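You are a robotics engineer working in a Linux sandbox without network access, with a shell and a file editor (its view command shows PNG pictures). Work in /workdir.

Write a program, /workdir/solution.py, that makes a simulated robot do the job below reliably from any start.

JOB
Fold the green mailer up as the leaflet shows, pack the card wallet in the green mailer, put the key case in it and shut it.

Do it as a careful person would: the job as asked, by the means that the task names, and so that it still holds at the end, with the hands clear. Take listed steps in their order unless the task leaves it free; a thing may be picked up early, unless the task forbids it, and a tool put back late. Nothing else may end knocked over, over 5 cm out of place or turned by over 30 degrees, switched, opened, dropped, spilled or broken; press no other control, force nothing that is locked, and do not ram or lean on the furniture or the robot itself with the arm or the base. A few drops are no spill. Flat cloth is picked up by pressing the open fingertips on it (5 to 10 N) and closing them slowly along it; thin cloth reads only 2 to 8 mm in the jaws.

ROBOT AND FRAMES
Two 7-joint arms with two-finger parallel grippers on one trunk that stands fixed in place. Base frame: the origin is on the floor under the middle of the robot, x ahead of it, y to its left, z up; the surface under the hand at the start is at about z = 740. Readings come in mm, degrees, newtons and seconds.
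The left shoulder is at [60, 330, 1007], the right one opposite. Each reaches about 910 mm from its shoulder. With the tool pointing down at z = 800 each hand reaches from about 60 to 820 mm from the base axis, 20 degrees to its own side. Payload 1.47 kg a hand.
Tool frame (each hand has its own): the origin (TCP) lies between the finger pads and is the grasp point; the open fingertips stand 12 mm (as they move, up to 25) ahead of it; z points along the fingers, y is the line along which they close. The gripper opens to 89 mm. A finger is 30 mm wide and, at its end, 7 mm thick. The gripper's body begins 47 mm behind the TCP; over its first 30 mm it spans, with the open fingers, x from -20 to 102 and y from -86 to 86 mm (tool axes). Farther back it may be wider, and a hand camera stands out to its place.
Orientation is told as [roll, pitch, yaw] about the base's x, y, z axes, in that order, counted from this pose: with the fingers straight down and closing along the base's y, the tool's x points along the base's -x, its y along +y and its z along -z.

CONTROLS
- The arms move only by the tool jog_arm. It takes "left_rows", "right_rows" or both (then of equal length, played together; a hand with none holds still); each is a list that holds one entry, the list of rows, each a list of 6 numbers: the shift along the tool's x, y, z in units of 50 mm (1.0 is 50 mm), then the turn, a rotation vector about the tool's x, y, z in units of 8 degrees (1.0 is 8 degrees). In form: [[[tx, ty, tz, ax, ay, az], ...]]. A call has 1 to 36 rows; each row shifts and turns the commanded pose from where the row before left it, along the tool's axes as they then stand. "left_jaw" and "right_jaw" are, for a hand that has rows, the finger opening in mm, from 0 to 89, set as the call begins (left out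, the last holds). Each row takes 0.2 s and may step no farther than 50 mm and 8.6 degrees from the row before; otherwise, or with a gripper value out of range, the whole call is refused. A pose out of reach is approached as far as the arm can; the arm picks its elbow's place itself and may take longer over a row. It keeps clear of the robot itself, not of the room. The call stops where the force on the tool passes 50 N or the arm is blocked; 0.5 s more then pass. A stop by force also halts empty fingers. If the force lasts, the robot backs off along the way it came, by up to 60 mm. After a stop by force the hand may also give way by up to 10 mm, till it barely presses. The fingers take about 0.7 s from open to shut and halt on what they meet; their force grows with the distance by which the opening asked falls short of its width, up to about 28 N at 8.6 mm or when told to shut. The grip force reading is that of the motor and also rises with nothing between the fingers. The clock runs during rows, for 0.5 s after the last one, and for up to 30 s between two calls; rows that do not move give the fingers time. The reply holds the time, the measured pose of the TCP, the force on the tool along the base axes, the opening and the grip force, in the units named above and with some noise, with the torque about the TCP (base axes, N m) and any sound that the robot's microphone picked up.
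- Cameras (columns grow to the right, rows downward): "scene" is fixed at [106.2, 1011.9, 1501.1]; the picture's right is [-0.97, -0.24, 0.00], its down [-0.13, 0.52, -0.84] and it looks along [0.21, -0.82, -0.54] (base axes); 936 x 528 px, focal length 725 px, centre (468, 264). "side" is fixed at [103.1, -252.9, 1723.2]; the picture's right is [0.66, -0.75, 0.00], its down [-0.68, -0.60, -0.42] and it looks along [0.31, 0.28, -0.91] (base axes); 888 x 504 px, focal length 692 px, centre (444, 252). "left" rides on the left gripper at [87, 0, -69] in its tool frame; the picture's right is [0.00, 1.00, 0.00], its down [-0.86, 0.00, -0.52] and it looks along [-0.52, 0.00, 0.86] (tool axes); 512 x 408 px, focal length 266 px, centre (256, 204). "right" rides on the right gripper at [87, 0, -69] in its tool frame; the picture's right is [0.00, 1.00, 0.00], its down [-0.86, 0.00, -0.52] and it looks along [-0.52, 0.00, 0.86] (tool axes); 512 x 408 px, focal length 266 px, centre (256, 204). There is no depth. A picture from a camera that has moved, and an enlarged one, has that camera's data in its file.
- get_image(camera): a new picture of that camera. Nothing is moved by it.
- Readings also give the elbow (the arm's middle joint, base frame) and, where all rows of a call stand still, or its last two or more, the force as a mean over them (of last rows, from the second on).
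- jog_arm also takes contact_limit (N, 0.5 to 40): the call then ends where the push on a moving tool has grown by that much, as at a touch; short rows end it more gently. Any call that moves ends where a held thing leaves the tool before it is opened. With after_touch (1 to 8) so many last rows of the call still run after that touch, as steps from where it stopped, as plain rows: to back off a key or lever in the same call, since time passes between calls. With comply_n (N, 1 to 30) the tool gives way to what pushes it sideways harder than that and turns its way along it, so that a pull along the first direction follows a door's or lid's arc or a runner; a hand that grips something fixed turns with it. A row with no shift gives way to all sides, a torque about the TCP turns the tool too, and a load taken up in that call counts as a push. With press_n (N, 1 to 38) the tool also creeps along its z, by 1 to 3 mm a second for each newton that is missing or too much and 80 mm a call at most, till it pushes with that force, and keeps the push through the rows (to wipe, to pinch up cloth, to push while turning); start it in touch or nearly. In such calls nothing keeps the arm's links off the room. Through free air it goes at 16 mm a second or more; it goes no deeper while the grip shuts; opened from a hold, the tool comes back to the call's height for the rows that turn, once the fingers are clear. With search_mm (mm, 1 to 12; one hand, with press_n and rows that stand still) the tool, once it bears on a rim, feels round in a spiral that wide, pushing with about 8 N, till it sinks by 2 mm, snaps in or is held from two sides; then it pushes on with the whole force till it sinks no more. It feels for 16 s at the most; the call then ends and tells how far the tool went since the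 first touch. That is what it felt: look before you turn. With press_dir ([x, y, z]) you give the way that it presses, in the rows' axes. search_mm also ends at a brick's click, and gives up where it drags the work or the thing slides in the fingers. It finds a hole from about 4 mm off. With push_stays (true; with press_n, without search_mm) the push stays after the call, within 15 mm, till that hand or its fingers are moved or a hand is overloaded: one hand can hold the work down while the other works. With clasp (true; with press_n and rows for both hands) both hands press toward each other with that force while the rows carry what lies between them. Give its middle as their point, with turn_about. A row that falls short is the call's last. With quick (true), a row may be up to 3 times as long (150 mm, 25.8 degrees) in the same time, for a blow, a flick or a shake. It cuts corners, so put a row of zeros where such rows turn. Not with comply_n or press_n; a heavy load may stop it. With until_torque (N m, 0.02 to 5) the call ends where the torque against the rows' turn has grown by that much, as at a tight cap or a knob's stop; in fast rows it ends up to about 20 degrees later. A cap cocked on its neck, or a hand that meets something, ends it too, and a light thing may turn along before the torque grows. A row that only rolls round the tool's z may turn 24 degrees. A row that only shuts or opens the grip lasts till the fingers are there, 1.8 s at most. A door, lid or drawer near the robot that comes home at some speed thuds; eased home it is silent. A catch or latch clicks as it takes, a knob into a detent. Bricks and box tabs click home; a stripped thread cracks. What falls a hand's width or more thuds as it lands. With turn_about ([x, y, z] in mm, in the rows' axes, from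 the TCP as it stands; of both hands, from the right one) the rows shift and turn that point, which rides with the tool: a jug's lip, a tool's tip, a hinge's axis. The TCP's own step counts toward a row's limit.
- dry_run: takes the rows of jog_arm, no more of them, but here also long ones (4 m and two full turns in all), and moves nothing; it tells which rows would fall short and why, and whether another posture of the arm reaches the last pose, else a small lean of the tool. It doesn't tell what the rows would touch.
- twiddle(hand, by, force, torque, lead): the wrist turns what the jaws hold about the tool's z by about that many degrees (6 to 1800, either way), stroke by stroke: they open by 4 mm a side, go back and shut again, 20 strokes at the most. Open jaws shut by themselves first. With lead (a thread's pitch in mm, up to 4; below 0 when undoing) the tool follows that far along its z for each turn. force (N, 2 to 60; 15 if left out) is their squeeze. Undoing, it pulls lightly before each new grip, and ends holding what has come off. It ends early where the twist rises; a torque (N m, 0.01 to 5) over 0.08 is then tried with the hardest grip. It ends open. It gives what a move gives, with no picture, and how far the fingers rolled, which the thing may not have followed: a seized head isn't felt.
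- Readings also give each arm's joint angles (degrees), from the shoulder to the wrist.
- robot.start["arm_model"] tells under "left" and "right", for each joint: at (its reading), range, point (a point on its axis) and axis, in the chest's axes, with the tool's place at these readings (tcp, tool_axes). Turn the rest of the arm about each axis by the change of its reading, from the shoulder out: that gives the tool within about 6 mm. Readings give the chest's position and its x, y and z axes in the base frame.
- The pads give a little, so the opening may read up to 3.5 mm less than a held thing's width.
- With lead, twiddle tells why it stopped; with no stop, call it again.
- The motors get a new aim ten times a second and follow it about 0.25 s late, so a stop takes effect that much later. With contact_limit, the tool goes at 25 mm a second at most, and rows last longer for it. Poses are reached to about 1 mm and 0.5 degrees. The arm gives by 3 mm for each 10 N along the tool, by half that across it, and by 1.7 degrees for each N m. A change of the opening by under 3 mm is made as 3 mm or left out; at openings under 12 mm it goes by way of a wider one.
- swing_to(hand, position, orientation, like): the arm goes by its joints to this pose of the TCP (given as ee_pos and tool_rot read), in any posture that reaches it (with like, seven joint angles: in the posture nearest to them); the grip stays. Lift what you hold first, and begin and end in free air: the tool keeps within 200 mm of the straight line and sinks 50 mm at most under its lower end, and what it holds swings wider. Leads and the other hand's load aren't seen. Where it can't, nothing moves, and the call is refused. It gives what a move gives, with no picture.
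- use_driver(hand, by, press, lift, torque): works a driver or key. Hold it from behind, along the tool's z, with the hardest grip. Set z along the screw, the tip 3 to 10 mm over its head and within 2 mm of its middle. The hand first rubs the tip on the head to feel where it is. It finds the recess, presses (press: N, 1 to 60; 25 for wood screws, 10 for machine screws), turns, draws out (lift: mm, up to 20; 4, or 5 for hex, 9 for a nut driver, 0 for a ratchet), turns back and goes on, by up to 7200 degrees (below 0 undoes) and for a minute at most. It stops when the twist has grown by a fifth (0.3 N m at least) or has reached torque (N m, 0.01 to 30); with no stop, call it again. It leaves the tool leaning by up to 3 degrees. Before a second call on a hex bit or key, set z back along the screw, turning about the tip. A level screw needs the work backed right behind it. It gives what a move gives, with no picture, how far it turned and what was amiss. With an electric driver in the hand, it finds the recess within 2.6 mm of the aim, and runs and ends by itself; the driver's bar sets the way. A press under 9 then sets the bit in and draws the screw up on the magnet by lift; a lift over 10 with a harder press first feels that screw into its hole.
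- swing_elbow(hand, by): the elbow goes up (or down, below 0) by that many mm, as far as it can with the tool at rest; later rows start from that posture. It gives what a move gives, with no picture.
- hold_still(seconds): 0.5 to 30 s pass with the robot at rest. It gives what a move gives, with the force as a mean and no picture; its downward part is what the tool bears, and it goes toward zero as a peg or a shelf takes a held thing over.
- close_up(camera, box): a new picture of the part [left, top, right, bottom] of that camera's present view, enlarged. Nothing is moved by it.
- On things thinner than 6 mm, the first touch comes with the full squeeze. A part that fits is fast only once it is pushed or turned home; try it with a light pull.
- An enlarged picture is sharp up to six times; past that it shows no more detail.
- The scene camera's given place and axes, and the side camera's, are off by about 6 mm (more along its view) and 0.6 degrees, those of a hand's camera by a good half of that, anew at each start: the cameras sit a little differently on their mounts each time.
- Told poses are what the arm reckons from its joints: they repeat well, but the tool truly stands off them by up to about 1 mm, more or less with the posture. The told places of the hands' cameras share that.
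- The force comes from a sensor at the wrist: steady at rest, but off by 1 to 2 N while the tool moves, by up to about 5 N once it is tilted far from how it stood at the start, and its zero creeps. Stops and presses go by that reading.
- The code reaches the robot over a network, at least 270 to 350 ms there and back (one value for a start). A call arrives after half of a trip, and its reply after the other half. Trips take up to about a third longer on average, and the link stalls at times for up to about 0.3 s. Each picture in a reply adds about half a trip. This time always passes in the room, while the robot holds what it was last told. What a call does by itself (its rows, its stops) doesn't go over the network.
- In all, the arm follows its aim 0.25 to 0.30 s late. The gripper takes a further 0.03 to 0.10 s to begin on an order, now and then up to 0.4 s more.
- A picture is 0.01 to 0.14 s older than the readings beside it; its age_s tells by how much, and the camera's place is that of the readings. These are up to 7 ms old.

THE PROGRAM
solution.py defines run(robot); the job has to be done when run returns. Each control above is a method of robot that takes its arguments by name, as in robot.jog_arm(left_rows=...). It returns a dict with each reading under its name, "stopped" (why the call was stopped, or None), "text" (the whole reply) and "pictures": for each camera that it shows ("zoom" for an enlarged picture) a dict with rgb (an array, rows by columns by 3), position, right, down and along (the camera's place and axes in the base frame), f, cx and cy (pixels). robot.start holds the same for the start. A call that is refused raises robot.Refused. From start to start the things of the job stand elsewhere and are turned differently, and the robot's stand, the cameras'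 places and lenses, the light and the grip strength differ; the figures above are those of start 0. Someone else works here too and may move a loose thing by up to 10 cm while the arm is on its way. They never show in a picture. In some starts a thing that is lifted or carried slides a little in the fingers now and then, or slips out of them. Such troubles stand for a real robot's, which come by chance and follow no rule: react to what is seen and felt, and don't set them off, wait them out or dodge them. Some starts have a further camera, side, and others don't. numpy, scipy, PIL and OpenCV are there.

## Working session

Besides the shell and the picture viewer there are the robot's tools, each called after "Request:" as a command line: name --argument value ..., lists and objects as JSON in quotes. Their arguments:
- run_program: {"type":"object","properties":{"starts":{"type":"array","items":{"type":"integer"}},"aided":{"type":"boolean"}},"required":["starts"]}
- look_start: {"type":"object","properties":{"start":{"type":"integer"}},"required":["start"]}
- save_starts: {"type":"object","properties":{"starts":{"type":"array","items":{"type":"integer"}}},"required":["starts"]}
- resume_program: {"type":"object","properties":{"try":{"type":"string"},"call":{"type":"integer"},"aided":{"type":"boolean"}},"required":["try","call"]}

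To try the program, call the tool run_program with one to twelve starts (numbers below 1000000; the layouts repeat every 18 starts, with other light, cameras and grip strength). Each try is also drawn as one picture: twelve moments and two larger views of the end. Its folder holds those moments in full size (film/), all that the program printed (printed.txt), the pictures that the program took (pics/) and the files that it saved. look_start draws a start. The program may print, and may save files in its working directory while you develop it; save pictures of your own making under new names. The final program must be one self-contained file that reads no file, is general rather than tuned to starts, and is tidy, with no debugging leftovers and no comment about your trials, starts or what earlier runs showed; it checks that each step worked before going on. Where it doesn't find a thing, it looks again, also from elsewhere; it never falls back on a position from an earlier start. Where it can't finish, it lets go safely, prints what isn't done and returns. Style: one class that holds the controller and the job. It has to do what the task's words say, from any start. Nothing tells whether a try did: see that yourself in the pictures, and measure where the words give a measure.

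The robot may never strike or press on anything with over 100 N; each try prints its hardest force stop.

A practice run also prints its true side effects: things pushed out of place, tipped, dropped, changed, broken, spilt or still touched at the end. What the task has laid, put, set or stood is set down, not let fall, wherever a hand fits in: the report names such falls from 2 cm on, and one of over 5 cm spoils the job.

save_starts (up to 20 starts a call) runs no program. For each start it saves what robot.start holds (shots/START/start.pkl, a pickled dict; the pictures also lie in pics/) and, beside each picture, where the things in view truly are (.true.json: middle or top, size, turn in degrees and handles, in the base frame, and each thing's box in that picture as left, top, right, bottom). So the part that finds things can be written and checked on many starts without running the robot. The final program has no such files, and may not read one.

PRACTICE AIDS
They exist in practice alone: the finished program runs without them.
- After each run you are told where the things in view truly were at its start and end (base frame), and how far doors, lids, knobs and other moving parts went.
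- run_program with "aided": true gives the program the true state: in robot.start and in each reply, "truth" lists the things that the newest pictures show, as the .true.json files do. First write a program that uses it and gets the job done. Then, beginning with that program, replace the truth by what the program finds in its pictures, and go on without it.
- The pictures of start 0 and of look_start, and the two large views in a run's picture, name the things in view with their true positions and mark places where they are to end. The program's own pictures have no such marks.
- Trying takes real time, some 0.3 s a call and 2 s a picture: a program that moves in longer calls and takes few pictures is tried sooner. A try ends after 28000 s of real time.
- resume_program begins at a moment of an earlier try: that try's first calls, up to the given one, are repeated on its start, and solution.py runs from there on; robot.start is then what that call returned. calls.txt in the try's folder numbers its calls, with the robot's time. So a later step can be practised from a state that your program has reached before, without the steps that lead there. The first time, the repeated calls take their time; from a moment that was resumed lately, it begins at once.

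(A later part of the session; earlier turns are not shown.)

```bash
cd /workdir && sed -n 330,700p job.py
```

```text
    def wait(self, seconds):
        if self.script is None:
            self.now = self.robot.hold_still(seconds=seconds)

    def over(self, hand, pose, height=200, jaw=0):
        self.move(hand, above(pose, TABLE + height - pose[0][2]), step=40, jaw=jaw)

    def press(self, hand, poses, force, direction, still=0):
        """Runs through poses while pushing, and keeps the push."""
        way = [*map(float, direction @ self.aim[hand][1])]
        self.play({hand: poses}, still=still, press_n=float(force), press_dir=way, push_stays=True)

    def load(self, hand, force, slack):
        """Shifts the aim till the fingertips push with about this force (mailer axes)."""
        for attempt in range(2):
            missing = self.axes @ force + self.now.get(hand + "_mean force", self.now[hand + "_wrist_force"])
            if attempt and np.linalg.norm(missing) < slack:
                return
            shift = self.give(hand, missing)
            point, axes = self.aim[hand]
            self.move(hand, (point + shift * min(1, 16 / np.linalg.norm(shift)), axes), step=8, still=3)

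    def pin(self, hand, pose, force=30, brace=(0, 0)):
        """Presses the mailer down with fingertips that just reach it at this pose."""
        self.move(hand, above(pose, 8))
        if self.script is None and self.strain(hand, np.array([self.now[hand + "_joint angles"]]))[0] > 12:
            raise RuntimeError("the arm is too near a singular posture to press")
        self.move(hand, above(pose, -1), step=4)
        sag = self.give(hand, -UP)
        way = unit(sag / -sag[2] * vec(0.5, 0.5, 1) + 0.2 * self.axes @ vec(*brace, 0))
        point, axes = self.aim[hand]
        self.press(hand, [(point + way * force * 0.35 * k / 3, axes) for k in (1, 2, 3)], -force * way[2], way, 6)

    def hold(self, hand, pose, force=30, brace=(0, 0), jaw=0):
        self.over(hand, pose, jaw=jaw)
        self.pin(hand, pose, force, brace)

    def on_card(self, u, v, axes, jaw=0):
        return self.at((u, v, 2 * SKIN + droop(axes, jaw)), axes, jaw)

    def hover(self, hand, pose):
        """A pose high over this one, on the hand's own side of the mailer and within easy reach."""
        outward = 1 if hand == "left" else -1
        y = self.state["y"] + outward * max(outward * (pose[0][1] - self.state["y"]), 160)
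        point = vec(pose[0][0], y, TABLE + HIGH)
        reach = (point - 200 * pose[1][:, 2] - vec(60, 330 * outward, 0)) * vec(1, 1, 0)
        return point - unit(reach) * max(0, np.linalg.norm(reach) - 580), pose[1]

    def swing(self, hand, pose, joints=None):
        """Goes by the joints to a pose in free air; if there is no direct way, by the starting posture."""
        def go(point, axes, like):
            angles = Rotation.from_matrix(axes @ DOWN).as_euler("xyz", degrees=True)
            self.now = self.robot.swing_to(hand=hand, position=[*map(float, point)],
                                           orientation=[*map(float, angles)], like=[*map(float, like)])
            self.settle(hand)

        if joints is None:
            joints = self.posture(hand, [pose])[1]
        try:
            go(*pose, joints)
        except self.robot.Refused:
            aside = vec(400, 330 if hand == "left" else -330, TABLE + HIGH + 40), DOWN
            go(*aside, self.posture(hand, [aside])[1])
            go(*pose, joints)

    def perform(self, stroke, sides, *options):
        """Rehearses a stroke in its variants, swings the hands to the postures that suit the best one,
        and does it.  A stroke returns the angles at which it should leave the creases."""
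        choices, state = [], dict(self.state)
        for variant in itertools.product(sides, *options):
            self.side, self.script = variant[0], {}
            expected = stroke(*variant[1:]) or {}
            for hand in self.script:
                self.move(hand, self.lifted(self.aim[hand]))
            runs, self.script, self.state = self.script, None, dict(state)
            starts = [(hand, poses[0], *self.posture(hand, poses)) for hand, poses in runs.items()]
            choices.append((sum(start[2] for start in starts) + len(choices), variant, starts, expected))
            if min(choice[0] for choice in choices) < len(choices) + 2:
                break
        _, variant, starts, self.expected = min(choices, key=lambda choice: choice[0])
        self.side, self.looking = variant[0], False
        self.settle()
        for hand, pose, _, joints in starts:
            self.swing(hand, pose, joints)
        stroke(*variant[1:])

    @staticmethod
    def lifted(pose):
        return vec(*pose[0][:2], max(pose[0][2], TABLE + 220)), pose[1]

    def withdraw(self, back=0):
        """Lets go, draws the fingers back by so many mm, and takes the hands up and apart."""
        self.carrying = False
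        for hand in HANDS.values():
            self.settle(hand)
            if self.tip(hand)[2] < 220 and 1.5 < self.now[hand + "_width"] < 20:
                self.grip(hand, 26)
        for distance in back, 0, 0:
            paths = {}
            for hand, (point, axes) in self.aim.items():
                if point[2] < TABLE + HIGH - 25:
                    clear = point - distance * axes[:, 2], axes
                    paths[hand] = self.path(hand, [clear, self.lifted(clear), self.hover(hand, clear)], 40)
            try:
                self.play(paths)
            except RuntimeError as trouble:
                print("on the way up:", trouble)
            self.settle()

    # ------------------------------------------------------------------ seeing

    @staticmethod
    def draw_blank():
        """A chart of the flat blank (panel numbers, four cells a mm), and marks along the panels' edges:
        panel, u, v, z, the edge's direction, and on a crease the side to which its round bulges."""
        chart = np.zeros((2400, 2400), np.uint8)
        for number, (*_, outline) in enumerate(PANELS.values(), 1):
            cv2.fillPoly(chart, [np.int32(np.round(4 * np.fliplr(outline) + 1200))], number)
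        marks = []
        for number, (*_, outline) in enumerate(PANELS.values()):
            for a, b in zip(np.array(outline), np.roll(outline, -1, 0)):
                count, way = int(np.linalg.norm(b - a) / 4), unit(b - a)
                for point in np.linspace(a, b, 2 * count + 1)[1::2]:
                    crease = all(chart[tuple(np.int32(4 * point + k * vec(way[1], -way[0]) + 1200))] for k in (-3, 3))
                    marks += [(number, *point, 0 if crease else k * SKIN, *way, 0, k * crease) for k in (-1, 1)]
        return chart, np.array(marks)

    @staticmethod
    def frames(state):
        """For each panel the turn and the shift that take it from the flat blank to the base frame."""
        frames = {"base": (turn("z", state["heading"]), vec(state["x"], state["y"], TABLE + SKIN))}
        for name in CREASES:
            parent, point, way, _ = PANELS[name]
            axes, shift = frames[parent]
            fold, point = spin(np.radians(state[name]) * vec(*way, 0)), vec(*point, 0)
            frames[name] = axes @ fold, shift + axes @ (point - fold @ point)
        return [np.array(column) for column in zip(*frames.values())]

    def view(self, camera, picture):
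        """Adds white-balanced colours, greenness and a mask of the hand's own fingers to a picture."""
        rgb = picture["rgb"].astype(np.float32)
        grey = (np.ptp(rgb, axis=2) < 0.3 * rgb.max(2)) & (rgb.min(2) > 50) & (rgb.max(2) < 250)
        if grey.sum() > 500:
            cast = np.median(rgb[grey] / rgb[grey].mean(1, keepdims=True), 0)
            rgb /= cast.astype(np.float32)
        rgb = cv2.GaussianBlur(rgb, (0, 0), 0.7)
        green = rgb[..., 1] - (rgb[..., 0] + rgb[..., 2]) / 2
        rows = (np.arange(len(rgb))[:, None] - picture["cy"]) / picture["f"]
        fingers = (camera in HANDS.values()) & (rows > 0.12) & (rgb.max(2) < 70) & (green < 8)
        return dict(picture, camera=camera, rgb=rgb, green=green,
                    card=((green / (rgb.sum(2) + 30) - 0.02) / 0.07).clip(0, 1),
                    free=1 - cv2.dilate(np.float32(fingers), np.ones((5, 5))))

    def snap(self, camera, zoom=False):
        """A new picture, if asked enlarged to the mailer."""
        if zoom:
            whole = self.robot.start["pictures"][camera]
            point, axes = self.pose(camera)
            lens = dict(whole, camera=camera, position=point + axes @ vec(87, 0, -69), right=axes[:, 1],
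                        down=axes @ vec(-0.856, 0, -0.516), along=axes @ vec(-0.516, 0, 0.856))
            pixels = self.project(lens, self.state, self.edges(self.state, self.marks))[0]
            size = vec(*whole["rgb"].shape[1::-1])
            half = size / 2 * min(1, ((np.ptp(pixels, axis=0) + 50) / size).max())
            middle = ((pixels.min(0) + pixels.max(0)) / 2).clip(half, size - half)
            reply = self.robot.close_up(camera=camera, box=[*map(int, np.r_[middle - half, middle + half])])
            return self.view(camera, reply["pictures"]["zoom"])
        return self.view(camera, self.robot.get_image(camera=camera)["pictures"][camera])

    @staticmethod
    def lens(view, state):
        """The camera's place and axes, with the errors of its mount taken out."""
        errors = vec(*[state.get((view["camera"], k), 0) for k in range(6)])
        axes = np.array([view["right"], view["down"], view["along"]])
        return view["position"] + errors[:3] @ axes, spin(errors[3:] / 500) @ axes

    def project(self, view, state, points):
        place, axes = self.lens(view, state)
        local = (points - place) @ axes.T
        depth = local[..., 2].clip(1)
        return view["f"] * local[..., :2] / depth[..., None] + (view["cx"], view["cy"]), depth

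    @staticmethod
    def sample(image, pixels):
        return cv2.remap(image, np.float32(pixels - 0.5), None, cv2.INTER_LINEAR)

    def edges(self, state, marks, along=0.0):
        axes, shifts = (column[np.int32(marks[:, 0])] for column in self.frames(state))
        return np.einsum("nij,nj->ni", axes, marks[:, 1:4] + along * marks[:, 4:7]) + shifts

    def cast(self, view, state, pixels):
        """Whether the model shows a green face (not a cut edge) at these pixels, and how far off it is."""
        place, axes = self.lens(view, state)
        rays = np.c_[(pixels - (view["cx"], view["cy"])) / view["f"], np.ones(len(pixels))] @ axes
        green, depth = np.zeros(len(rays), bool), np.full(len(rays), np.inf)
        for number, (panel, shift) in enumerate(zip(*self.frames(state)), 1):
            start, way = (place - shift) @ panel, panel.T @ rays.T + 1e-9
            for face in -1, 1:
                far = (face * np.sign(start[2]) * SKIN - start[2]) / way[2]
                u, v = np.int32((4 * (start[:2, None] + far * way[:2]) + 1200.5).clip(0, 2399))
                hit = (self.chart[u, v] == number) & (far > 0) & (far < depth)
                green[hit], depth[hit] = face > 0, far[hit]
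        return green, depth

    def scan(self, views, names, choices, cell):
        """Gives these creases the choice of angles under which the model covers most green and least else."""
        grids = []
        for view in views:
            gap = max(2, cell * view["f"] / max(400, view["position"][2] - TABLE))
            rows, columns = view["green"].shape
            pixels = np.stack(np.meshgrid(np.arange(1, columns, gap), np.arange(1, rows, gap)), -1)
            worth = (self.sample(view["card"], pixels) - 0.6) * self.sample(view["free"], pixels)
            grids.append((view, pixels.reshape(-1, 2), worth.ravel()))

        def cover(values):
            state = {**self.state, **dict(zip(names, values))}
            return sum(worth[self.cast(view, state, pixels)[0]].sum() for view, pixels, worth in grids)

        self.state.update(zip(names, max(choices, key=cover)))

    def match(self, view, reach):
        """The marks that bound green in this view, their outward normals, and the nearest such edges
        in the picture: their pixels, and how clear they are."""
        pixels, depth = self.project(view, self.state, self.edges(self.state, self.marks))
        way = self.project(view, self.state, self.edges(self.state, self.marks, 1.0))[0] - pixels
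        normals = way[:, ::-1] * (1, -1) / np.linalg.norm(way, axis=1, keepdims=True).clip(1e-6)
        bulge = normals * (self.marks[:, 7] * SKIN * view["f"] / depth)[:, None]
        (green_a, depth_a), (green_b, depth_b) = (
            self.cast(view, self.state, pixels + bulge + k * normals) for k in (1, -1))
        outward = np.where(self.marks[:, 7] != 0, self.marks[:, 7], green_b * 1.0 - green_a)
        seen = np.where(self.marks[:, 7] != 0, np.isinf(np.where(outward > 0, depth_a, depth_b)), outward != 0)
        seen &= np.minimum(depth_a, depth_b) > depth - 6
        seen &= self.sample(view["free"], pixels[None])[0] > 0.99
        if not seen.any():
            return None
        normals, pixels, bulge = (normals * outward[:, None])[seen], pixels[seen], bulge[seen]
        span = int(reach * view["f"] / np.median(depth)) + 1
        steps = np.arange(-span - 2, span + 3)
        line = (pixels + bulge)[:, None] + steps[:, None] * normals[:, None]
        green, card = self.sample(view["green"], line), self.sample(view["card"], line)
        drop = (green[:, 1:-3] - green[:, 3:-1]).clip(0)
        gate = card[:, :-4] * (1 - card[:, 4:].clip(0, 0.8)) * (self.sample(view["free"], line).min(1) > 0.99)[:, None]
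        clear = gate * drop / (green[:, :-4].clip(0) + 10)
        best = (clear * np.exp(-(steps[2:-2] / span) ** 2)).argmax(1)
        weights = drop * (np.abs(np.arange(drop.shape[1]) - best[:, None]) <= 2) + 1e-6
        offsets = weights @ steps[2:-2] / weights.sum(1)
        return self.marks[seen], normals, pixels + offsets[:, None] * normals, clear[np.arange(len(best)), best]

    def misses(self, view, state, marks, normals, found):
        pixels, depth = self.project(view, state, self.edges(state, marks))
        return ((pixels - found) * normals).sum(1) * depth / view["f"]

    def fit(self, views, names, reaches):
        """Draws the model's edges onto the pictures'.  Returns the share of them that agree."""
        start, share = vec(*[self.state[name] for name in names]), 0
        firmness = vec(*[0.15 if name in MOUNTS else 0.05 if name in CREASES else 0.001 for name in names])
        for reach in reaches:
            matches = [(view, found) for view in views for found in [self.match(view, reach)] if found]
            if not matches:
                return 0

            def misses():
                return np.concatenate([self.misses(view, self.state, *found[:3]) for view, found in matches])

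            miss, slopes = misses(), []
            for name in names:
                self.state[name] += 0.1
                slopes.append((misses() - miss) / 0.1)
                self.state[name] -= 0.1
            slopes, now = np.array(slopes), vec(*[self.state[name] for name in names])
            clear = np.concatenate([found[3] for _, found in matches]) > 0.1
            step = np.zeros(len(names))
            for scale in reach / 2, reach / 3, reach / 4:
                weights = clear / (1 + ((miss + step @ slopes) / scale) ** 2)
                step = -np.linalg.solve(slopes * weights @ slopes.T + np.diag(firmness),
                                        slopes @ (weights * miss) + firmness * (now - start))
            self.state.update(zip(names, now + step))
            share = np.mean(clear & (np.abs(miss + step @ slopes) < 1.5))
        return share

    def ground(self, view, steps, height=0):
        """The pixels of a level square grid round the mailer."""
        points = self.origin + np.stack(np.meshgrid(steps, steps, [height], indexing="ij"), -1)[:, :, 0]
        return self.project(view, self.state, points)[0]

    def search(self, views, twist):
        """Slides the model's silhouette over the pictures, laid flat on the table, at many headings."""
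        wide, near = np.arange(-600, 601, 6), np.arange(-288, 289, 6)
        maps = [self.sample((view["card"] - 0.6) * view["free"], self.ground(view, wide)) for view in views]
        rays = [self.ground(view, near).reshape(-1, 2) for view in views]
        headings = self.state["heading"] + np.arange(-twist, twist + 1, 5)
        scores = np.array([sum(
            cv2.matchTemplate(worth, np.float32(self.cast(view, {**self.state, "heading": heading}, pixels)[0])
                              .reshape(len(near), -1), cv2.TM_CCORR)
            for view, worth, pixels in zip(views, maps, rays)) for heading in headings])
        best, *cells = np.unravel_index(scores.argmax(), scores.shape)
        self.state.update(zip(PLACE, [*(self.origin[:2] + wide[cells] - near[0]), headings[best]]))

    def watch(self, hand, place, target, heading=180):
        """Swings a hand's camera to a place from which it sees a target clear of the fingers."""
        axes = tool(0, 0, heading)
        axes = spin(arc(axes @ vec(-sin(22), 0, cos(22)), target - place)) @ axes
        self.swing(hand, (place - axes @ vec(87, 0, -69), axes))

    def take_posts(self, forward=-70, heading=180):
        for side, hand in HANDS.items():
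            self.watch(hand, self.origin + vec(forward, 195 * side, 400),
                       self.origin + 50 * self.axes[:, 0] + 30 * UP, heading)
        self.wait(0.5)
        self.looking = True

    def survey(self):
        """Finds the flat blank, and from views of it from both ends the errors of the hand cameras."""
        views = [self.view(*entry) for entry in self.robot.start["pictures"].items()]
        self.state["x"], self.state["y"] = (self.aim["left"][0] + self.aim["right"][0])[:2] / 2
        for _ in range(3):
            self.search(views, 180)
            views = []
            for post in (230, 0), (-70, 180):
                self.take_posts(*post)
                views += [self.snap(hand) for hand in HANDS.values()]
            self.fit(views, PLACE, (25, 15, 10))
            if self.fit(views, PLACE + MOUNTS, (10, 6, 4, 3, 2.5, 2.5)) > 0.6:
                return
            self.state.update(dict.fromkeys(MOUNTS, 0.0))
            views.append(self.snap("scene"))
        raise RuntimeError("the flat mailer was not found")

    def look(self, expected):
        """Measures the mailer anew after a stroke that should have set these creases to these angles."""
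        if not self.looking:
            self.take_posts()
        before, angles = (vec(*[state[name] for name in expected]) for state in (self.state, expected))
        self.state.update(expected)
        rigid = ["front", "back"] if max(self.state["outer", side] for side in HANDS) > 45 else []
        plain = [name for name in expected if name[0] not in ("top", "inner") and name not in rigid]
        loose = [name for name in dict.fromkeys([*plain, "front", "back", "lid", ("wing", 1), ("wing", -1)])
                 if name not in rigid]
        for zoom in True, False, False:
            views = [self.snap(hand, zoom) for hand in HANDS.values()]
            if not zoom:
                self.search(views, 45)
                self.search(views, 15)
            self.scan(views, list(expected), np.linspace(angles, before, 5), 6)
            self.fit(views, PLACE, (16, 10, 6, 4))
            for name in plain:
                self.scan(views, [name], np.minimum(self.state[name] + np.arange(-21, 22, 3)[:, None], 91), 3)
            self.fit(views, PLACE + loose, (8, 6, 4))
            for name in plain:                          # small flaps show only once their walls are placed
                if name not in ("front", "back", "lid"):
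                    self.scan(views, [name], np.r_[self.state[name], np.arange(-21, 94, 3)][:, None], 2)
            if self.fit(views, PLACE + loose, (6, 4, 3, 2.5)) > 0.45:
                return
        raise RuntimeError("the mailer was not recognised")

    def glance(self, hand):
        """Takes up a small shift of the mailer with one camera."""
        if self.script is None and self.fit([self.snap(hand, True)], PLACE, (10, 6, 3, 2.5)) < 0.35:
            raise RuntimeError("the mailer is not where it was")

    @staticmethod
    def tint(name, rgb):
        """The saturation of the pixels that have an item's hue."""
        hue, spread = ITEMS[name][1]
        hsv = cv2.cvtColor(rgb, cv2.COLOR_RGB2HSV)
        return hsv[..., 1] * ((np.abs((hsv[..., 0] - hue + 180) % 360 - 180) < spread) & (hsv[..., 2] > 25))

    def spot(self, name, view):
        """The middle, the yaw and the pitch of an item that this view shows whole and flat on the table."""
        width, length, thick = ITEMS[name][0]
        tint = self.tint(name, self.sample(view["rgb"], self.ground(view, np.arange(-500, 500, 1.5), thick / 2)))
        for saturation in 0.33, 0.5, 0.6, 0.68:         # the higher ones tell leather from wood beside it
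```

```bash
cd /workdir && sed -n 700,1100p job.py
```

```text
        for saturation in 0.33, 0.5, 0.6, 0.68:         # the higher ones tell leather from wood beside it
            mask = np.uint8(tint > saturation)
            for step, size in (cv2.MORPH_OPEN, 3), (cv2.MORPH_CLOSE, 9), (cv2.MORPH_OPEN, 9):
                mask = cv2.morphologyEx(mask, step, cv2.getStructuringElement(cv2.MORPH_ELLIPSE, (size, size)))
            for outline in cv2.findContours(mask, cv2.RETR_EXTERNAL, cv2.CHAIN_APPROX_NONE)[0]:
                corners = 1.5 * cv2.boxPoints(cv2.minAreaRect(outline))[:, ::-1] - 500
                across, along = sorted(np.diff(corners[:3], axis=0), key=np.linalg.norm)
                size = np.linalg.norm([across, along], axis=1)
                middle = self.origin + vec(*corners.mean(0), thick / 2)
                if (np.abs(size - (width + 5, length + 5)).max() < 13 and 3 * cv2.contourArea(outline) > size.prod()
                        and PLATE - 15 < middle[0] < REACH):
                    self.seen[name] = middle
                    return middle, np.degrees(np.arctan2(across[1], across[0])), 0.0
        return None

    def locate(self, name):
        """The same for an item near where it was last seen, however it lies: fits a block to its colour
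        in both hands' pictures."""
        corners = np.array([*itertools.product((-0.5, 0.5), repeat=3)]) * ITEMS[name][0]
        maps = []
        for hand in HANDS.values():
            view = self.snap(hand)
            hiding = np.maximum(view["card"], view["rgb"].max(2) < 40)
            worth = ((self.tint(name, view["rgb"]) - 0.45) / 0.1).clip(-1, 1)
            maps.append((view, np.float32(np.maximum(worth, 0.9 * hiding - 1) * view["free"])))

        def block(x, y, floor, yaw, pitch):
            points = corners @ turn("xz", (pitch, yaw)).T
            return points + (x, y, TABLE + abs(floor) - points[:, 2].min())

        def cover(guess):
            points, total = block(*guess), -3 * abs(guess[2]) - 2 * abs(guess[4])
            for view, worth in maps:
                hull = cv2.convexHull(np.int32(8 * self.project(view, self.state, points)[0] - 4))
                mask = cv2.fillConvexPoly(np.zeros(worth.shape, np.uint8), hull, 1, cv2.LINE_8, 3)
                scale = np.linalg.norm(self.seen[name] - view["position"]) / view["f"]
                total += cv2.mean(worth, mask)[0] * cv2.countNonZero(mask) * scale ** 2
            return total

        guesses = self.random.normal([*self.seen[name][:2], 0, 0, 0], [30, 30, 10, 60, 35], (400, 5))
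        for spread in np.geomspace(1, 0.04, 14):
            best = np.array(sorted(guesses, key=cover)[-12:])
            guesses = np.r_[best, best.repeat(9, 0) + self.random.normal(0, spread * vec(8, 8, 6, 14, 16), (108, 5))]
        self.score = cover(best[-1]) / np.prod(ITEMS[name][0][:2])
        if cover(best[-1]) < 0.6 * np.prod(ITEMS[name][0][:2]):
            return None
        self.seen[name] = block(*best[-1]).mean(0)
        return self.seen[name], *best[-1, 3:]

    def find(self, name):
        """Looks for an item where it was last seen, then from where the hands are, and then all round."""
        targets = [self.origin + vec(forward, 260 * side, 0) for forward in (130, -40) for side in HANDS]
        if name in self.seen:
            targets.insert(0, self.seen[name])
            if np.linalg.norm(targets[0] - self.origin) < 190 and (found := self.locate(name)):
                return found
        for hand in HANDS.values():
            if found := self.spot(name, self.snap(hand)):
                return found
        for target in targets:
            side = 1 if target[1] > self.state["y"] else -1
            self.watch(HANDS[side], vec(max(target[0] - 100, 280), target[1] + 70 * side, TABLE + 440), target)
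            self.looking = False
            if found := self.spot(name, self.snap(HANDS[side])):
                return found
        if found := self.spot(name, self.snap("scene")):
            return found
        raise RuntimeError(f"the {name} was not found")

    # ------------------------------------------------------------------ front and back wall

    def start_front(self, v):
        def pusher(u, z):
            return self.at((u, v, z), tool())

        self.over(self.other, pusher(-133, 0), 80)
        self.hold(self.own, self.on_card(28, v, tool(28, 15, 0)), 33, (-2.4, 0))
        return self.other, pusher

    def lift_front(self, v):
        """Nothing gets under flat card, so a finger presses on its edge and lifts it by friction."""
        (hand, pusher), force = self.start_front(v), 14 + 2 * self.tries
        self.move(hand, *[pusher(u, z) for u, z in (
            (-133, 14), (-133, 8), (-133, 5), (-133, 3), (-132, 1), (-132, 0), (-130, -1), (-128, -1))], step=25)
        self.press(hand, [self.aim[hand]] * 10, force, self.axes[:, 0])
        point, axes = self.aim[hand]
        angles = np.r_[np.zeros(5), np.linspace(1, 16, 14), np.linspace(19, 46, 12)]
        self.press(hand, [(point + self.axes @ vec(57 - 57 * cos(a), 0, 57 * sin(a)), axes) for a in angles],
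                   force, self.axes[:, 0], 5)
        self.move(hand, pusher(-125, 62), pusher(-140, 60))
        return {"front": 20}

    def crease_front(self, v):
        hand, pusher = self.start_front(v)

        def behind(a):
            lag = np.interp(a, [15, 60, 100], [10, 12, 14])
            if a <= 90:
                return pusher(-54 - 57 * cos(a) - SKIN * sin(a) - lag, max(2, 57 * sin(a) - 14))
            return pusher(-54 - 45 * cos(a) - SKIN * sin(a) - lag, SKIN + 45 * sin(a) - SKIN * cos(a))

        def upon(a):
            return pusher(-59 - 57 * cos(a), SKIN + 57 * sin(a) - SKIN * cos(a))

        self.move(hand, pusher(-132, 14), step=20)
        self.move(hand, pusher(-131, 2), behind(15), step=6)
        self.move(hand, *map(behind, np.linspace(18, 130, 30)), still=2)
        self.move(hand, upon(132), upon(140), upon(150), step=3, still=2)
        self.wait(12)
        self.move(hand, upon(140), upon(125), pusher(-45, 70), pusher(-75, 90), step=8)
        return {"front": 87, ("front ear", 1): -12, ("front ear", -1): -12}

    def start_back(self, pose, brace):
        self.over(self.own, pose, 80)
        self.hold(self.other, self.on_card(10, 40, tool(-20, -25)), 27, brace)

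    def lift_lid(self):
        """Lifts the lid by friction, at the slanting front edge of a wing."""
        normal = vec(0.945, 0.327, 0)

        def beside(gap, z):
            return self.at(vec(202, 106, z) + gap * normal, tool(0, 0, 199))

        self.start_back(beside(25, 0), normal[:2])
        self.move(self.own, beside(22, 10), step=20)
        self.move(self.own, beside(20, -1.5), beside(12, -2), step=5, still=3)
        self.load(self.own, -(10 + 1.5 * self.tries) * normal - 2 * UP, 2)
        point, axes = self.aim[self.own]
        self.move(self.own, *[(point + self.axes @ vec(90 * cos(a) - 90, 0, 97 * sin(a)), axes)
                              for a in np.linspace(2, 44, 20)], still=2)
        self.move(self.own, beside(25, 70))
        return {"back": 1, "lid": 14}

    def raise_back(self):
        """Pushes the lid up in the notch between wing and tuck flap; the back wall follows."""
        axes = tool(0, 40)

        def notch(back):
            lid = back + np.interp(back, [0, 10, 25, 45, 85], [15, 27, 33, 35, 31])
            return self.at((69 + 58 * cos(back) + 96 * cos(lid), 83, 58 * sin(back) + 96 * sin(lid) - 20), axes)

        self.start_back(self.at((236, 100, 5), axes), (0.945, 0.327))
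        self.move(self.own, self.at((236, 100, 16), axes), step=20)
        self.move(self.own, self.at((236, 100, 5), axes), self.at((232, 83, 5), axes), notch(0), step=8, still=2)
        self.move(self.own, *map(notch, np.r_[np.linspace(1.5, 15, 10), np.linspace(18.5, 76, 20)]), still=2)
        self.move(self.own, notch(65), notch(55), self.at((190, 130, 130), axes), step=20)
        return {"back": 30, "lid": 21}

    def sweep_back(self):
        """Sweeps lid and back wall forward over the base by the tuck flap's edge."""
        def edge(a):
            radius, drop = (214, 20) if a <= 90 else (194, 0)
            return self.at((70.5 + radius * cos(a), -20, SKIN + radius * sin(a) - drop), tool(0, 15, 0))

        self.hold(self.other, self.on_card(0, -165, tool(0, -20, -90), 70), jaw=70)
        self.over(self.own, edge(40), 230)
        self.move(self.own, *map(edge, range(40, 151, 5)), step=20, still=2)
        self.wait(5)
        self.move(self.own, *map(edge, range(150, 69, -10)), step=35)
        return {"back": 67, "lid": 24}

    def crease_back(self):
        """Bends the back wall far over.  The holding hand stops the lid, which so comes to lean back."""
        def wall(a):
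            point = (54 + 48 * cos(a) + SKIN * sin(a), 10, SKIN + 48 * sin(a) - SKIN * cos(a))
            return self.at(point, tool(np.interp(a, [80, 130], [18, 25]), 15, 0), part=(-15, 0))

        self.hold(self.other, self.on_card(-20, 10, tool(-14, -10)))
        behind = self.at((147, 10, 42), tool(12, 15, 0))
        self.over(self.own, behind, 250)
        self.move(self.own, behind, step=25)
        self.move(self.own, *map(wall, range(65, 141, 5)), step=8, still=2)
        self.move(self.own, wall(150), wall(160), step=4, still=2)
        self.load(self.own, vec(-7, 0, -17), 1.2)
        self.wait(12)
        self.move(self.own, *map(wall, range(150, 69, -10)), step=12)
        self.move(self.own, self.at((170, 10, 50), tool(15, 15, 0)), self.at((175, 10, 240), tool(0, 0, 0)))
        return {"back": 85, "lid": -28, ("back ear", 1): -13, ("back ear", -1): -13}

    # ------------------------------------------------------------------ ears and side walls

    def slide(self, place, heading):
        """Takes the mailer by its front wall and slides it to another place."""
        def wall():
            return self.at((-54, 35, 35), tool(0, 0, heading))

        self.over(self.own, wall(), jaw=40)
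        self.move(self.own, wall())
        self.pinch(self.own, "the front wall", 1.5, 7)
        poses = []
        for step in np.linspace([self.state[name] for name in PLACE], place, 15):
            self.state.update(zip(PLACE, step))
            poses.append(wall())
        self.move(self.own, *poses, still=2)
        self.grip(self.own, 30)
        return {"lid": self.state["lid"]}

    def fold_ear(self, end):
        """Sweeps the front (-1) or back (1) ear far inward, low down so that its wall is not pulled over."""
        back = end > 0
        name = "back ear" if back else "front ear", self.side

        def ear(a):
            axes = tool(end * np.interp(a, [0, 40, 120], (6, -3, -7) if back else (10, 0, -6)),
                        np.interp(a, [-25, 40, 140], (38, 42, 40) if back else (20, 36, 30)), 182)
            radius = np.interp(a, [80, 100, 125, 150], (44, 22, 25, 38) if back else (44, 42, 42, 42))
            normal = vec(end * cos(a), sin(a), 0)
            point = vec(end * (54 - radius * sin(a)), 87.2 + radius * cos(a), 0) + SKIN * normal - corner(axes, normal)
            return self.at((*point[:2], 8 + droop(axes)), axes)

        self.hold(self.other, self.on_card(-8, -35, tool(-4, -10, 248)))
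        start = min(self.state[name], 40) - 17
        point, axes = ear(start)
        out = self.axes @ vec(end / 2, 1, 0)
        self.over(self.own, (point + 45 * out, axes), 130)
        self.move(self.own, (point + 16 * out + 30 * UP, axes), (point, axes))
        self.move(self.own, *map(ear, np.linspace(start, 155, 35)[1:]), still=2)
        self.wait(10)
        point, axes = self.aim[self.own]
        self.move(self.own, (point - 45 * axes[:, 2], axes), (point - 60 * axes[:, 2] + 60 * out, axes))
        return {name: 90}

    def roll_side(self):
        """Raises the outer wall and rolls the inner one over the ears.  The other hand grips the
        opposite side and tips the mailer up, so that a finger gets under the flat flap."""
        own, other = self.own, self.other

        def flap(outer, inner, radius, lean, jaw=0):
            top = np.interp(inner, [0, 25, 105, 180], [0, 13, 92, 90])
            point = vec(-8, 90.7, SKIN)
            for length, a in (58.1, 0), (6.7, top), (radius, inner), (SKIN, inner - 90):
                point += length * vec(0, cos(outer + a), sin(outer + a))
            return self.at(point, tool(-8, lean), jaw, (0, -jaw / 2 - (5.3 if inner < 80 else 0)))

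        def holder(z, tilt=0):
            return self.at((1, -87.2, z), tool(0, -tilt))

        def astride(jaw):
            return self.at((-8, 93.5 - jaw / 2, 14), tool(-8, 0), jaw)

        self.over(other, holder(20), jaw=44)
        self.move(other, holder(20))
        if self.state["outer", -self.side] < 45:        # dragging the ears down squares their walls
            self.grip(other, 0, 5)
            self.move(other, holder(2), step=3, still=2)
            self.move(other, holder(7), step=3)
            self.grip(other, 14)
        else:
            self.move(other, holder(7))
        self.pinch(other, "the opposite side", 1.5, 13)
        self.move(other, holder(22, 1), holder(30, 4), holder(36, 7.5), step=4)
        outside = self.at((-8, 238, 26), tool(-4, 35))
        self.over(own, outside, 130)
        self.move(own, outside, self.at((-8, 199, 25), tool(-4, 45)), step=15, still=2)
        self.play({other: self.path(other, [holder(6)], 3), own: self.path(own, [flap(16, 10, 38, 45)], 1.5)}, still=2)
        self.move(own, *[flap(a, 10, r, 45) for a, r in ((20, 36), (30, 36), (40, 36), (50, 36), (60, 32), (70, 27), (80, 22))],
                  step=10, still=2)
        self.move(own, flap(80, 10, 22, 45, 48), step=15, jaw=48, still=3)
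        self.move(own, *[flap(90, *keys, 48) for keys in (
            (15, 22, 45), (35, 22, 45), (55, 23, 42), (75, 25, 36), (90, 27, 28), (105, 31, 18), (120, 38, 8), (130, 46, 2))],
            step=4, still=2)
        self.move(own, astride(48), step=6, still=2)
        for jaw in 38, 28, 19, 10, 0:
            self.move(own, astride(max(jaw, 12)), jaw=jaw, still=3)
        self.grip(own, 24)
        point, axes = self.aim[own]
        self.move(own, (point - 70 * axes[:, 2], axes))
        self.grip(other, 24)
        return {"front": 89.5, "back": 89.5, **{(name, self.side): 90 for name in ("outer", "top", "inner")}}

    def click_side(self):
        """Presses on the rolled wall, which drives its tabs into the slots."""
        def rim(z):
            return self.at(((-8, -24, 16, -8)[self.tries], 86.5, z), tool(-5, 0))

        self.over(self.own, rim(70))
        self.move(self.own, rim(70))
        self.move(self.own, rim(63), rim(51 - 1.5 * self.tries), step=2, still=3)
        self.move(self.own, rim(70))
        return {("outer", self.side): 90}

    def free_side(self):
        """Spreads the front and the back wall, in case the roll has caught on top of one of them."""
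        inside = self.at((0, 58, 32), tool(0, 0, 90), 84)
        self.over(self.own, inside, jaw=50)
        self.move(self.own, inside, step=20)
        for jaw in 76, 86, 50:
            self.grip(self.own, jaw, 3)
        return {("outer", self.side): 52, ("top", self.side): 52, ("inner", self.side): 62}

    # ------------------------------------------------------------------ packing

    def carry(self, name, spot, heading):
        """Takes an item by its long sides and sets it down on a spot (mailer axes), jaws toward heading."""
        width, _, thick = ITEMS[name][0]
        middle, yaw = self.find(name)
        side = 1 if (middle - self.origin) @ turn("z", self.state["heading"])[:, 1] > 0 else -1
        spot = vec(*spot) * (1, side, 1)

        def stroke(flip, swap):
            hand, axes = self.own, tool(0, 0, side * heading + swap)
            grasp = middle + (ahead(width) - 1) * UP, tool(0, 0, yaw + flip)
            self.move(hand, above(grasp, 190), above(grasp, 70), step=40, jaw=width + 20, still=2)
            if self.script is None:
                seen = self.spot(name, self.snap(hand))
                if not seen or np.linalg.norm(seen[0] - middle) > 45:
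                    raise RuntimeError(f"the {name} has moved")
                grasp = grasp[0] + seen[0] - middle, turn("z", (seen[1] - yaw + 90) % 180 - 90) @ grasp[1]
            self.move(hand, above(grasp, 40))
            self.move(hand, above(grasp, 10), grasp, step=12, still=1)
            self.pinch(hand, f"the {name}", width - 9, width + 3, width - 14)
            self.carrying = True
            u, v, _ = (middle - self.origin) @ self.axes
            aside = self.origin + self.axes @ vec(u, max(v, 215), 90 + ahead(width)), grasp[1]
            self.move(hand, above(grasp, 83), aside, self.at((spot[0], 215, 90), axes, width), step=22)
            self.glance(self.other)
            top, bottom = (self.at((*spot[:2], z), axes, width) for z in (90, spot[2] + thick / 2 - 1))
            self.move(hand, top, above(bottom, 22), step=15, still=2)
            self.move(hand, above(bottom, -3), step=2, contact_limit=3)
            self.carrying = False
            self.move(hand, above(self.aim[hand], 1), jaw=width + 6, still=3)
            self.move(hand, top, step=15)
            return {"lid": self.state["lid"]}

        def clears_lid(flip):
            u, v, _ = (middle + 90 * vec(cos(yaw + flip), sin(yaw + flip), 0) - self.origin) @ self.axes
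            return self.tries or not (25 < u < 190 and abs(v) < 165)

        if not self.looking:
            self.take_posts()
        flips = sorted((90, -90), key=lambda flip: cos(yaw + flip))
        self.perform(stroke, [side], [*filter(clears_lid, flips)] or flips, (90, -90))

    # ------------------------------------------------------------------ wings, tuck flap and lid

    def on_lid(self, lid, along, inward=0.0, v=0.0):
        """A point along the lid from its hinge and inward of it, when the lid stands at this angle."""
        return vec(56 + along * cos(lid) - inward * sin(lid), v, 59.6 + along * sin(lid) + inward * cos(lid))

    def steady(self):
        """Presses on the outer corner of the side wall, clear of lid and wing."""
        axes = tool(0, 15, 90)
        pose = self.at(vec(-20, 91.5, 61) + 10 * axes[:, 0], axes, 22)
        self.move(self.own, above(pose, 150), jaw=22)
        self.pin(self.own, pose, 18)

    def stand_lid(self):
        """Pushes the lid forward past the upright, where it then stays."""
        def behind(lid):
            return self.at(self.on_lid(lid, 158) + vec(-32, -5, -24), tool(0, -8, -90), 70)

        self.steady()
        self.move(self.other, above(behind(self.lid - 8), 70), behind(self.lid - 8), jaw=70)
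        self.move(self.other, *map(behind, np.linspace(self.lid, 112 + 8 * self.tries, 12)), step=15, still=2)
        self.wait(5)
        self.move(self.other, behind(100), behind(85), above(behind(85), 60), step=15)
        return {"lid": 0}

    def fold_wing(self):
        """The other hand grips the lid upright, and a finger sweeps the wing round."""
        own, other = self.own, self.other

        def edge(lid, along):
            return self.at(self.on_lid(lid, along, 0, 14 - 0.14 * along), tool(0, -8, -90))

        def wing(a):
            axes, normal = tool(-4, 40), vec(cos(a), sin(a), 0)
            point = self.on_lid(90, 64, 40 * sin(a), 79.2 + 40 * cos(a))
            return self.at(point + SKIN * normal - corner(axes, normal), axes)

        self.move(other, edge(self.lid, 190), jaw=70)
        self.move(other, edge(self.lid, 135), edge(90, 120), edge(90, 100), step=20, still=1)
        self.pinch(other, "the lid", 1.5, 7)
        (point, axes), out = wing(-40), self.axes[:, 1]
        self.move(own, (point + 50 * out + 100 * UP, axes), (point + 45 * out, axes), (point, axes), jaw=0)
        self.move(own, *map(wing, [*range(-35, 101, 5), *range(105, 154, 4)]), still=2)
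        self.wait(8)
        self.move(own, *map(wing, range(142, 49, -10)), step=20)
        point, axes = self.aim[own]
        self.move(own, (point + 40 * out, axes), (point + 60 * out + 100 * UP, axes))
        self.grip(other, 40, 3)
        self.move(other, edge(90, 190))
        return {("wing", self.side): 88, "lid": 0}

    def fold_tuck(self):
        """Rolls the tuck flap forward in the jaws.  It keeps enough spring to hold the lid shut."""
        lid, tuck = self.lid, self.state["tuck"]

        def flap(lid, tuck, radius=19):
            point = self.on_lid(lid, 104.7 + radius * cos(tuck), radius * sin(tuck), -15)
            return self.at(point, turn("y", 90 - lid - tuck) @ tool(0, -18, 90))

        hand = self.other
        self.steady()
        self.move(hand, flap(lid, tuck, 90), jaw=60)
        self.move(hand, flap(lid, tuck), step=20, still=1)
        self.pinch(hand, "the tuck flap", 1.5, 7)
        self.move(hand, *[flap(*keys) for keys in np.linspace((lid, tuck), (45, max(tuck, 45)), 10)], step=12)
        self.move(hand, *[flap(45, a) for a in np.linspace(max(tuck, 45), 108, 10)], still=2)
        self.wait(6)
        self.move(hand, *[flap(*keys) for keys in np.linspace((45, 108), (85, 64), 9)], step=12, still=2)
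```

```bash
cd /workdir && sed -n 1100,1303p job.py
```

```text
        self.move(hand, *[flap(*keys) for keys in np.linspace((45, 108), (85, 64), 9)], step=12, still=2)
        self.grip(hand, 50)
        self.move(hand, flap(85, 64, 80))
        return {"tuck": 62, "lid": -6}

    def shut_lid(self):
        """The open jaws take the corner of lid and tuck flap between them, fold it tight, lead the
        flap in behind the front wall and press the lid home."""
        def rear(lid, radius, pitch, jaw):
            point = self.on_lid(lid, 104.7 - radius, -SKIN, -15)
            return self.at(point, turn("y", -pitch) @ tool(0, 0, -90), jaw, (0, -jaw / 2))

        def vee(lid, tuck, radius):
            jaw = 2 * radius * cos(tuck / 2) + 2 * SKIN * sin(tuck / 2)
            return rear(lid, radius, lid + tuck / 2 - 180, jaw), jaw

        start = min(self.lid, 135) - 12
        keys = [(a, *(np.interp(a, [66, 90, 110, 125, 135], k) for k in ([6, 15, 18, 20, 20], [0, 0, -5, -18, -25])), 85)
                for a in np.linspace(start, 135, 8)]
        hand = self.other
        self.steady()
        self.move(hand, above(rear(*keys[0]), 90), jaw=85)
        self.move(hand, rear(*keys[0]), step=20)
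        self.move(hand, *[rear(*key) for key in keys[1:]], step=10, still=2)
        self.move(hand, rear(135, 20, -25, 74), jaw=74, still=2)
        for tuck, radius in (58, 41), (72, 41), (86, 40), (100, 39), (114, 37):
            pose, jaw = vee(135, tuck, radius)
            self.move(hand, pose, step=5, jaw=jaw, still=2)
        self.move(hand, *[vee(a, 114, 37)[0] for a in (140, 145, 150, 154)], step=5, still=2)
        self.move(hand, *[rear(*key, jaw) for key in (
            (157, 34, 20), (160, 32, 5), (165, 30, -5), (172, 28, -8), (180, 26, -8))], step=4, still=2)
        home = self.aim[hand]
        self.move(hand, above(home, -4), step=2, still=3)
        self.wait(5)
        self.move(hand, above(home, 60), step=10)
        return {"lid": 91, "tuck": 89}

    # ------------------------------------------------------------------ the job

    def pursue(self, what, choose):
        """Does the action that choose() names and looks at what came of it, till none is needed."""
        done = []
        while action := choose():
            self.tries, self.expected = done.count(action), {}
            if self.tries > 3:
                raise RuntimeError(f"could not {what}")
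            done.append(action)
            try:
                action[0](*action[1:])
                self.withdraw()
            except (RuntimeError, self.robot.Refused) as trouble:
                print(f"while trying to {what}: {trouble}")
                self.withdraw(70)
            self.look(self.expected)

    def outline(self, name, found):
        """An item's corners in mailer axes."""
        corners = np.array([(1, 1, 0), (1, -1, 0), (-1, -1, 0), (-1, 1, 0)]) * ITEMS[name][0] / 2
        return (found[0] + corners @ turn("z", found[1]).T - self.origin) @ self.axes

    def lies_within(self, name, middle, half, floor):
        for hand in HANDS.values():
            found = self.spot(name, self.snap(hand), floor)
            if found:
                return (np.abs(self.outline(name, found)[:, :2] - middle) < half).all()
        return False

    def shift(self, name, spot, heading):
        """Carries an item till it is seen to lie at a spot."""
        target = self.origin + turn("z", self.state["heading"]) @ spot

        def choose():
            seen = filter(None, (self.spot(name, self.snap(hand), spot[2]) for hand in HANDS.values()))
            if not any(np.linalg.norm((middle - target)[:2]) < 25 for middle, _ in seen):
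                return self.carry, name, tuple(spot), heading

        self.pursue(f"move the {name}", choose)

    def fold_front(self):
        def choose():
            if self.state["front"] < 80:
                return self.perform, self.lift_front if self.state["front"] < 10 else self.crease_front, HANDS, (-30, 25)

        self.pursue("fold the front wall", choose)

    def fold_back(self):
        """An item that lies where the finger has to go waits on the flat side flap meanwhile."""
        zone = np.float32([(200, 76), (256, 76), (256, 132), (200, 132)])
        near = 1 if self.state["heading"] > 0 else -1       # the side to which the lid points
        waiting = {}

        def in_the_way(side):
            self.side = side
            return [name for name, found in items.items()
                    if cv2.intersectConvexConvex(zone, np.float32(self.outline(name, found)[:, :2]))[0] > 0]

        def choose():
            if self.state["back"] < 20:
                items.update({name: self.find(name) for name in ITEMS})
                for name in in_the_way(near):
                    waiting[name] = items[name]
                    self.shift(name, vec(0, 175 * near, 2 * SKIN), 90)
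                sides = [near] if in_the_way(-near) else [near, -near]
                return self.perform, self.lift_lid if self.lid < 8 else self.raise_back, sides
            if self.state["back"] < 78:
                swept = self.state["back"] > 55 and self.state["lid"] > 5
                return self.perform, self.crease_back if swept else self.sweep_back, [near, -near]

        items = {}
        self.pursue("fold the back wall", choose)
        for name, (middle, yaw) in waiting.items():
            spot = (middle - self.origin) @ turn("z", self.state["heading"])
            self.shift(name, spot * (1, 1, 0), yaw - self.state["heading"])

    def line_up(self):
        """Slides the mailer toward where both arms reach round it best, as far as the items leave room."""
        def overlap(seen, depth, left, right):
            return np.minimum(depth - np.abs(seen.real), np.minimum(left - seen.imag, right + seen.imag)).clip(0)

        def choose():
            if (np.abs(vec(*[self.state[name] for name in PLACE]) - best) > (15, 15, 6)).any():
                return self.perform, self.slide, HANDS, [tuple(best)], (90, -90)

        self.side, here = 1, vec(*[self.state[name] for name in PLACE])
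        corners = [self.outline(name, self.find(name)) @ self.axes.T + self.origin for name in ITEMS]
        rims = np.linspace(corners, np.roll(corners, 1, 1), 8).reshape(-1, 3) @ (1, 1j, 0)
        shifts = vec((0, 0, 0), *itertools.product(range(-20, 141, 10), range(-60, 31, 10), range(-40, 41, 4)))
        x, y, heading = (here + np.linspace(0, shifts, 9)).T[..., None]
        seen = (rims - x - 1j * y) * np.exp(-1j * np.radians(heading))      # the items, all along each way
        swept = overlap(seen, 56, *[218 if self.state["outer", side] < 45 else 110 for side in HANDS]).max((1, 2))
        crowded = overlap(seen[:, -1], 115, 180, 180).max(1)
        hidden = overlap(seen[:, -1] - 90, 130, 135, 135).max(1)            # under the lid
        x, y, heading = (here + shifts).T
        cramped = (435 + 290 * np.abs(sin(heading)) - x).clip(0)
        cost = np.square([swept / 4, crowded / 5, hidden / 15, cramped / 20, (x - 450) / 60, y / 60, heading / 15]).sum(0)
        best = here + shifts[cost.argmin()]
        if cost[0] > cost.min() + 1.5:
            self.pursue("line the mailer up", choose)

    def fold_ears(self):
        def choose():
            for side, (end, name) in itertools.product(HANDS, ((-1, "front ear"), (1, "back ear"))):
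                if self.state[name, side] < 78:
                    return self.perform, self.fold_ear, [side], [end]

        self.line_up()
        self.pursue("fold the ears in", choose)

    def fold_sides(self):
        """Begins with the side that is turned away from the robot."""
        def choose():
            if self.state["outer", side] < 82:
                return self.perform, self.roll_side, [side]
            self.state.update({("top", side): 90, ("inner", side): 90})
            if left == strokes or left and self.clicks < 2:
                return self.perform, left.pop(0), [side]

        strokes = [self.click_side, self.free_side, self.click_side] * 2
        for side in (-1, 1) if self.state["heading"] > 0 else (1, -1):
            self.clicks, left = 0, list(strokes)
            self.pursue("roll a side wall over and click it home", choose)
            if self.clicks < 2:
                print(f"the {HANDS[side]} wall stands, but not both of its tabs were heard to click")
            self.line_up()

    def pack(self):
        def choose():
            if not self.lies_within(name, (0, 0), (57, 87), floor):
                return self.carry, name, (0, 0, floor), 0

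        floor = 2 * SKIN
        for name, ((*_, thick), _) in ITEMS.items():
            self.pursue(f"pack the {name}", choose)
            floor += thick

    def shut(self):
        def choose():
            wings = [side for side in (-1, 1) if self.state["wing", side] < 80]
            if self.lid > 176 and self.state["tuck"] > 78:
                return None
            if self.lid < 72:
                return self.perform, self.stand_lid, HANDS
            if wings:
                return self.perform, self.fold_wing, wings[:1]
            return self.perform, self.fold_tuck if self.state["tuck"] < 48 else self.shut_lid, HANDS

        self.pursue("shut the lid", choose)

    def work(self):
        steps = [("finding the mailer", self.survey), ("the front wall", self.fold_front),
                 ("the back wall", self.fold_back), ("the ears", self.fold_ears), ("the side walls", self.fold_sides),
                 ("packing the card wallet and the key case", self.pack), ("shutting the mailer", self.shut)]
        try:
            while steps:
                steps[0][1]()
                steps.pop(0)
            print("done: the mailer is folded, packed and shut")
        except (RuntimeError, self.robot.Refused) as trouble:
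            self.withdraw(70)
            print(f"{trouble}; not done:", ", ".join(what for what, _ in steps))


def run(robot):
    MailerJob(robot).work()
```

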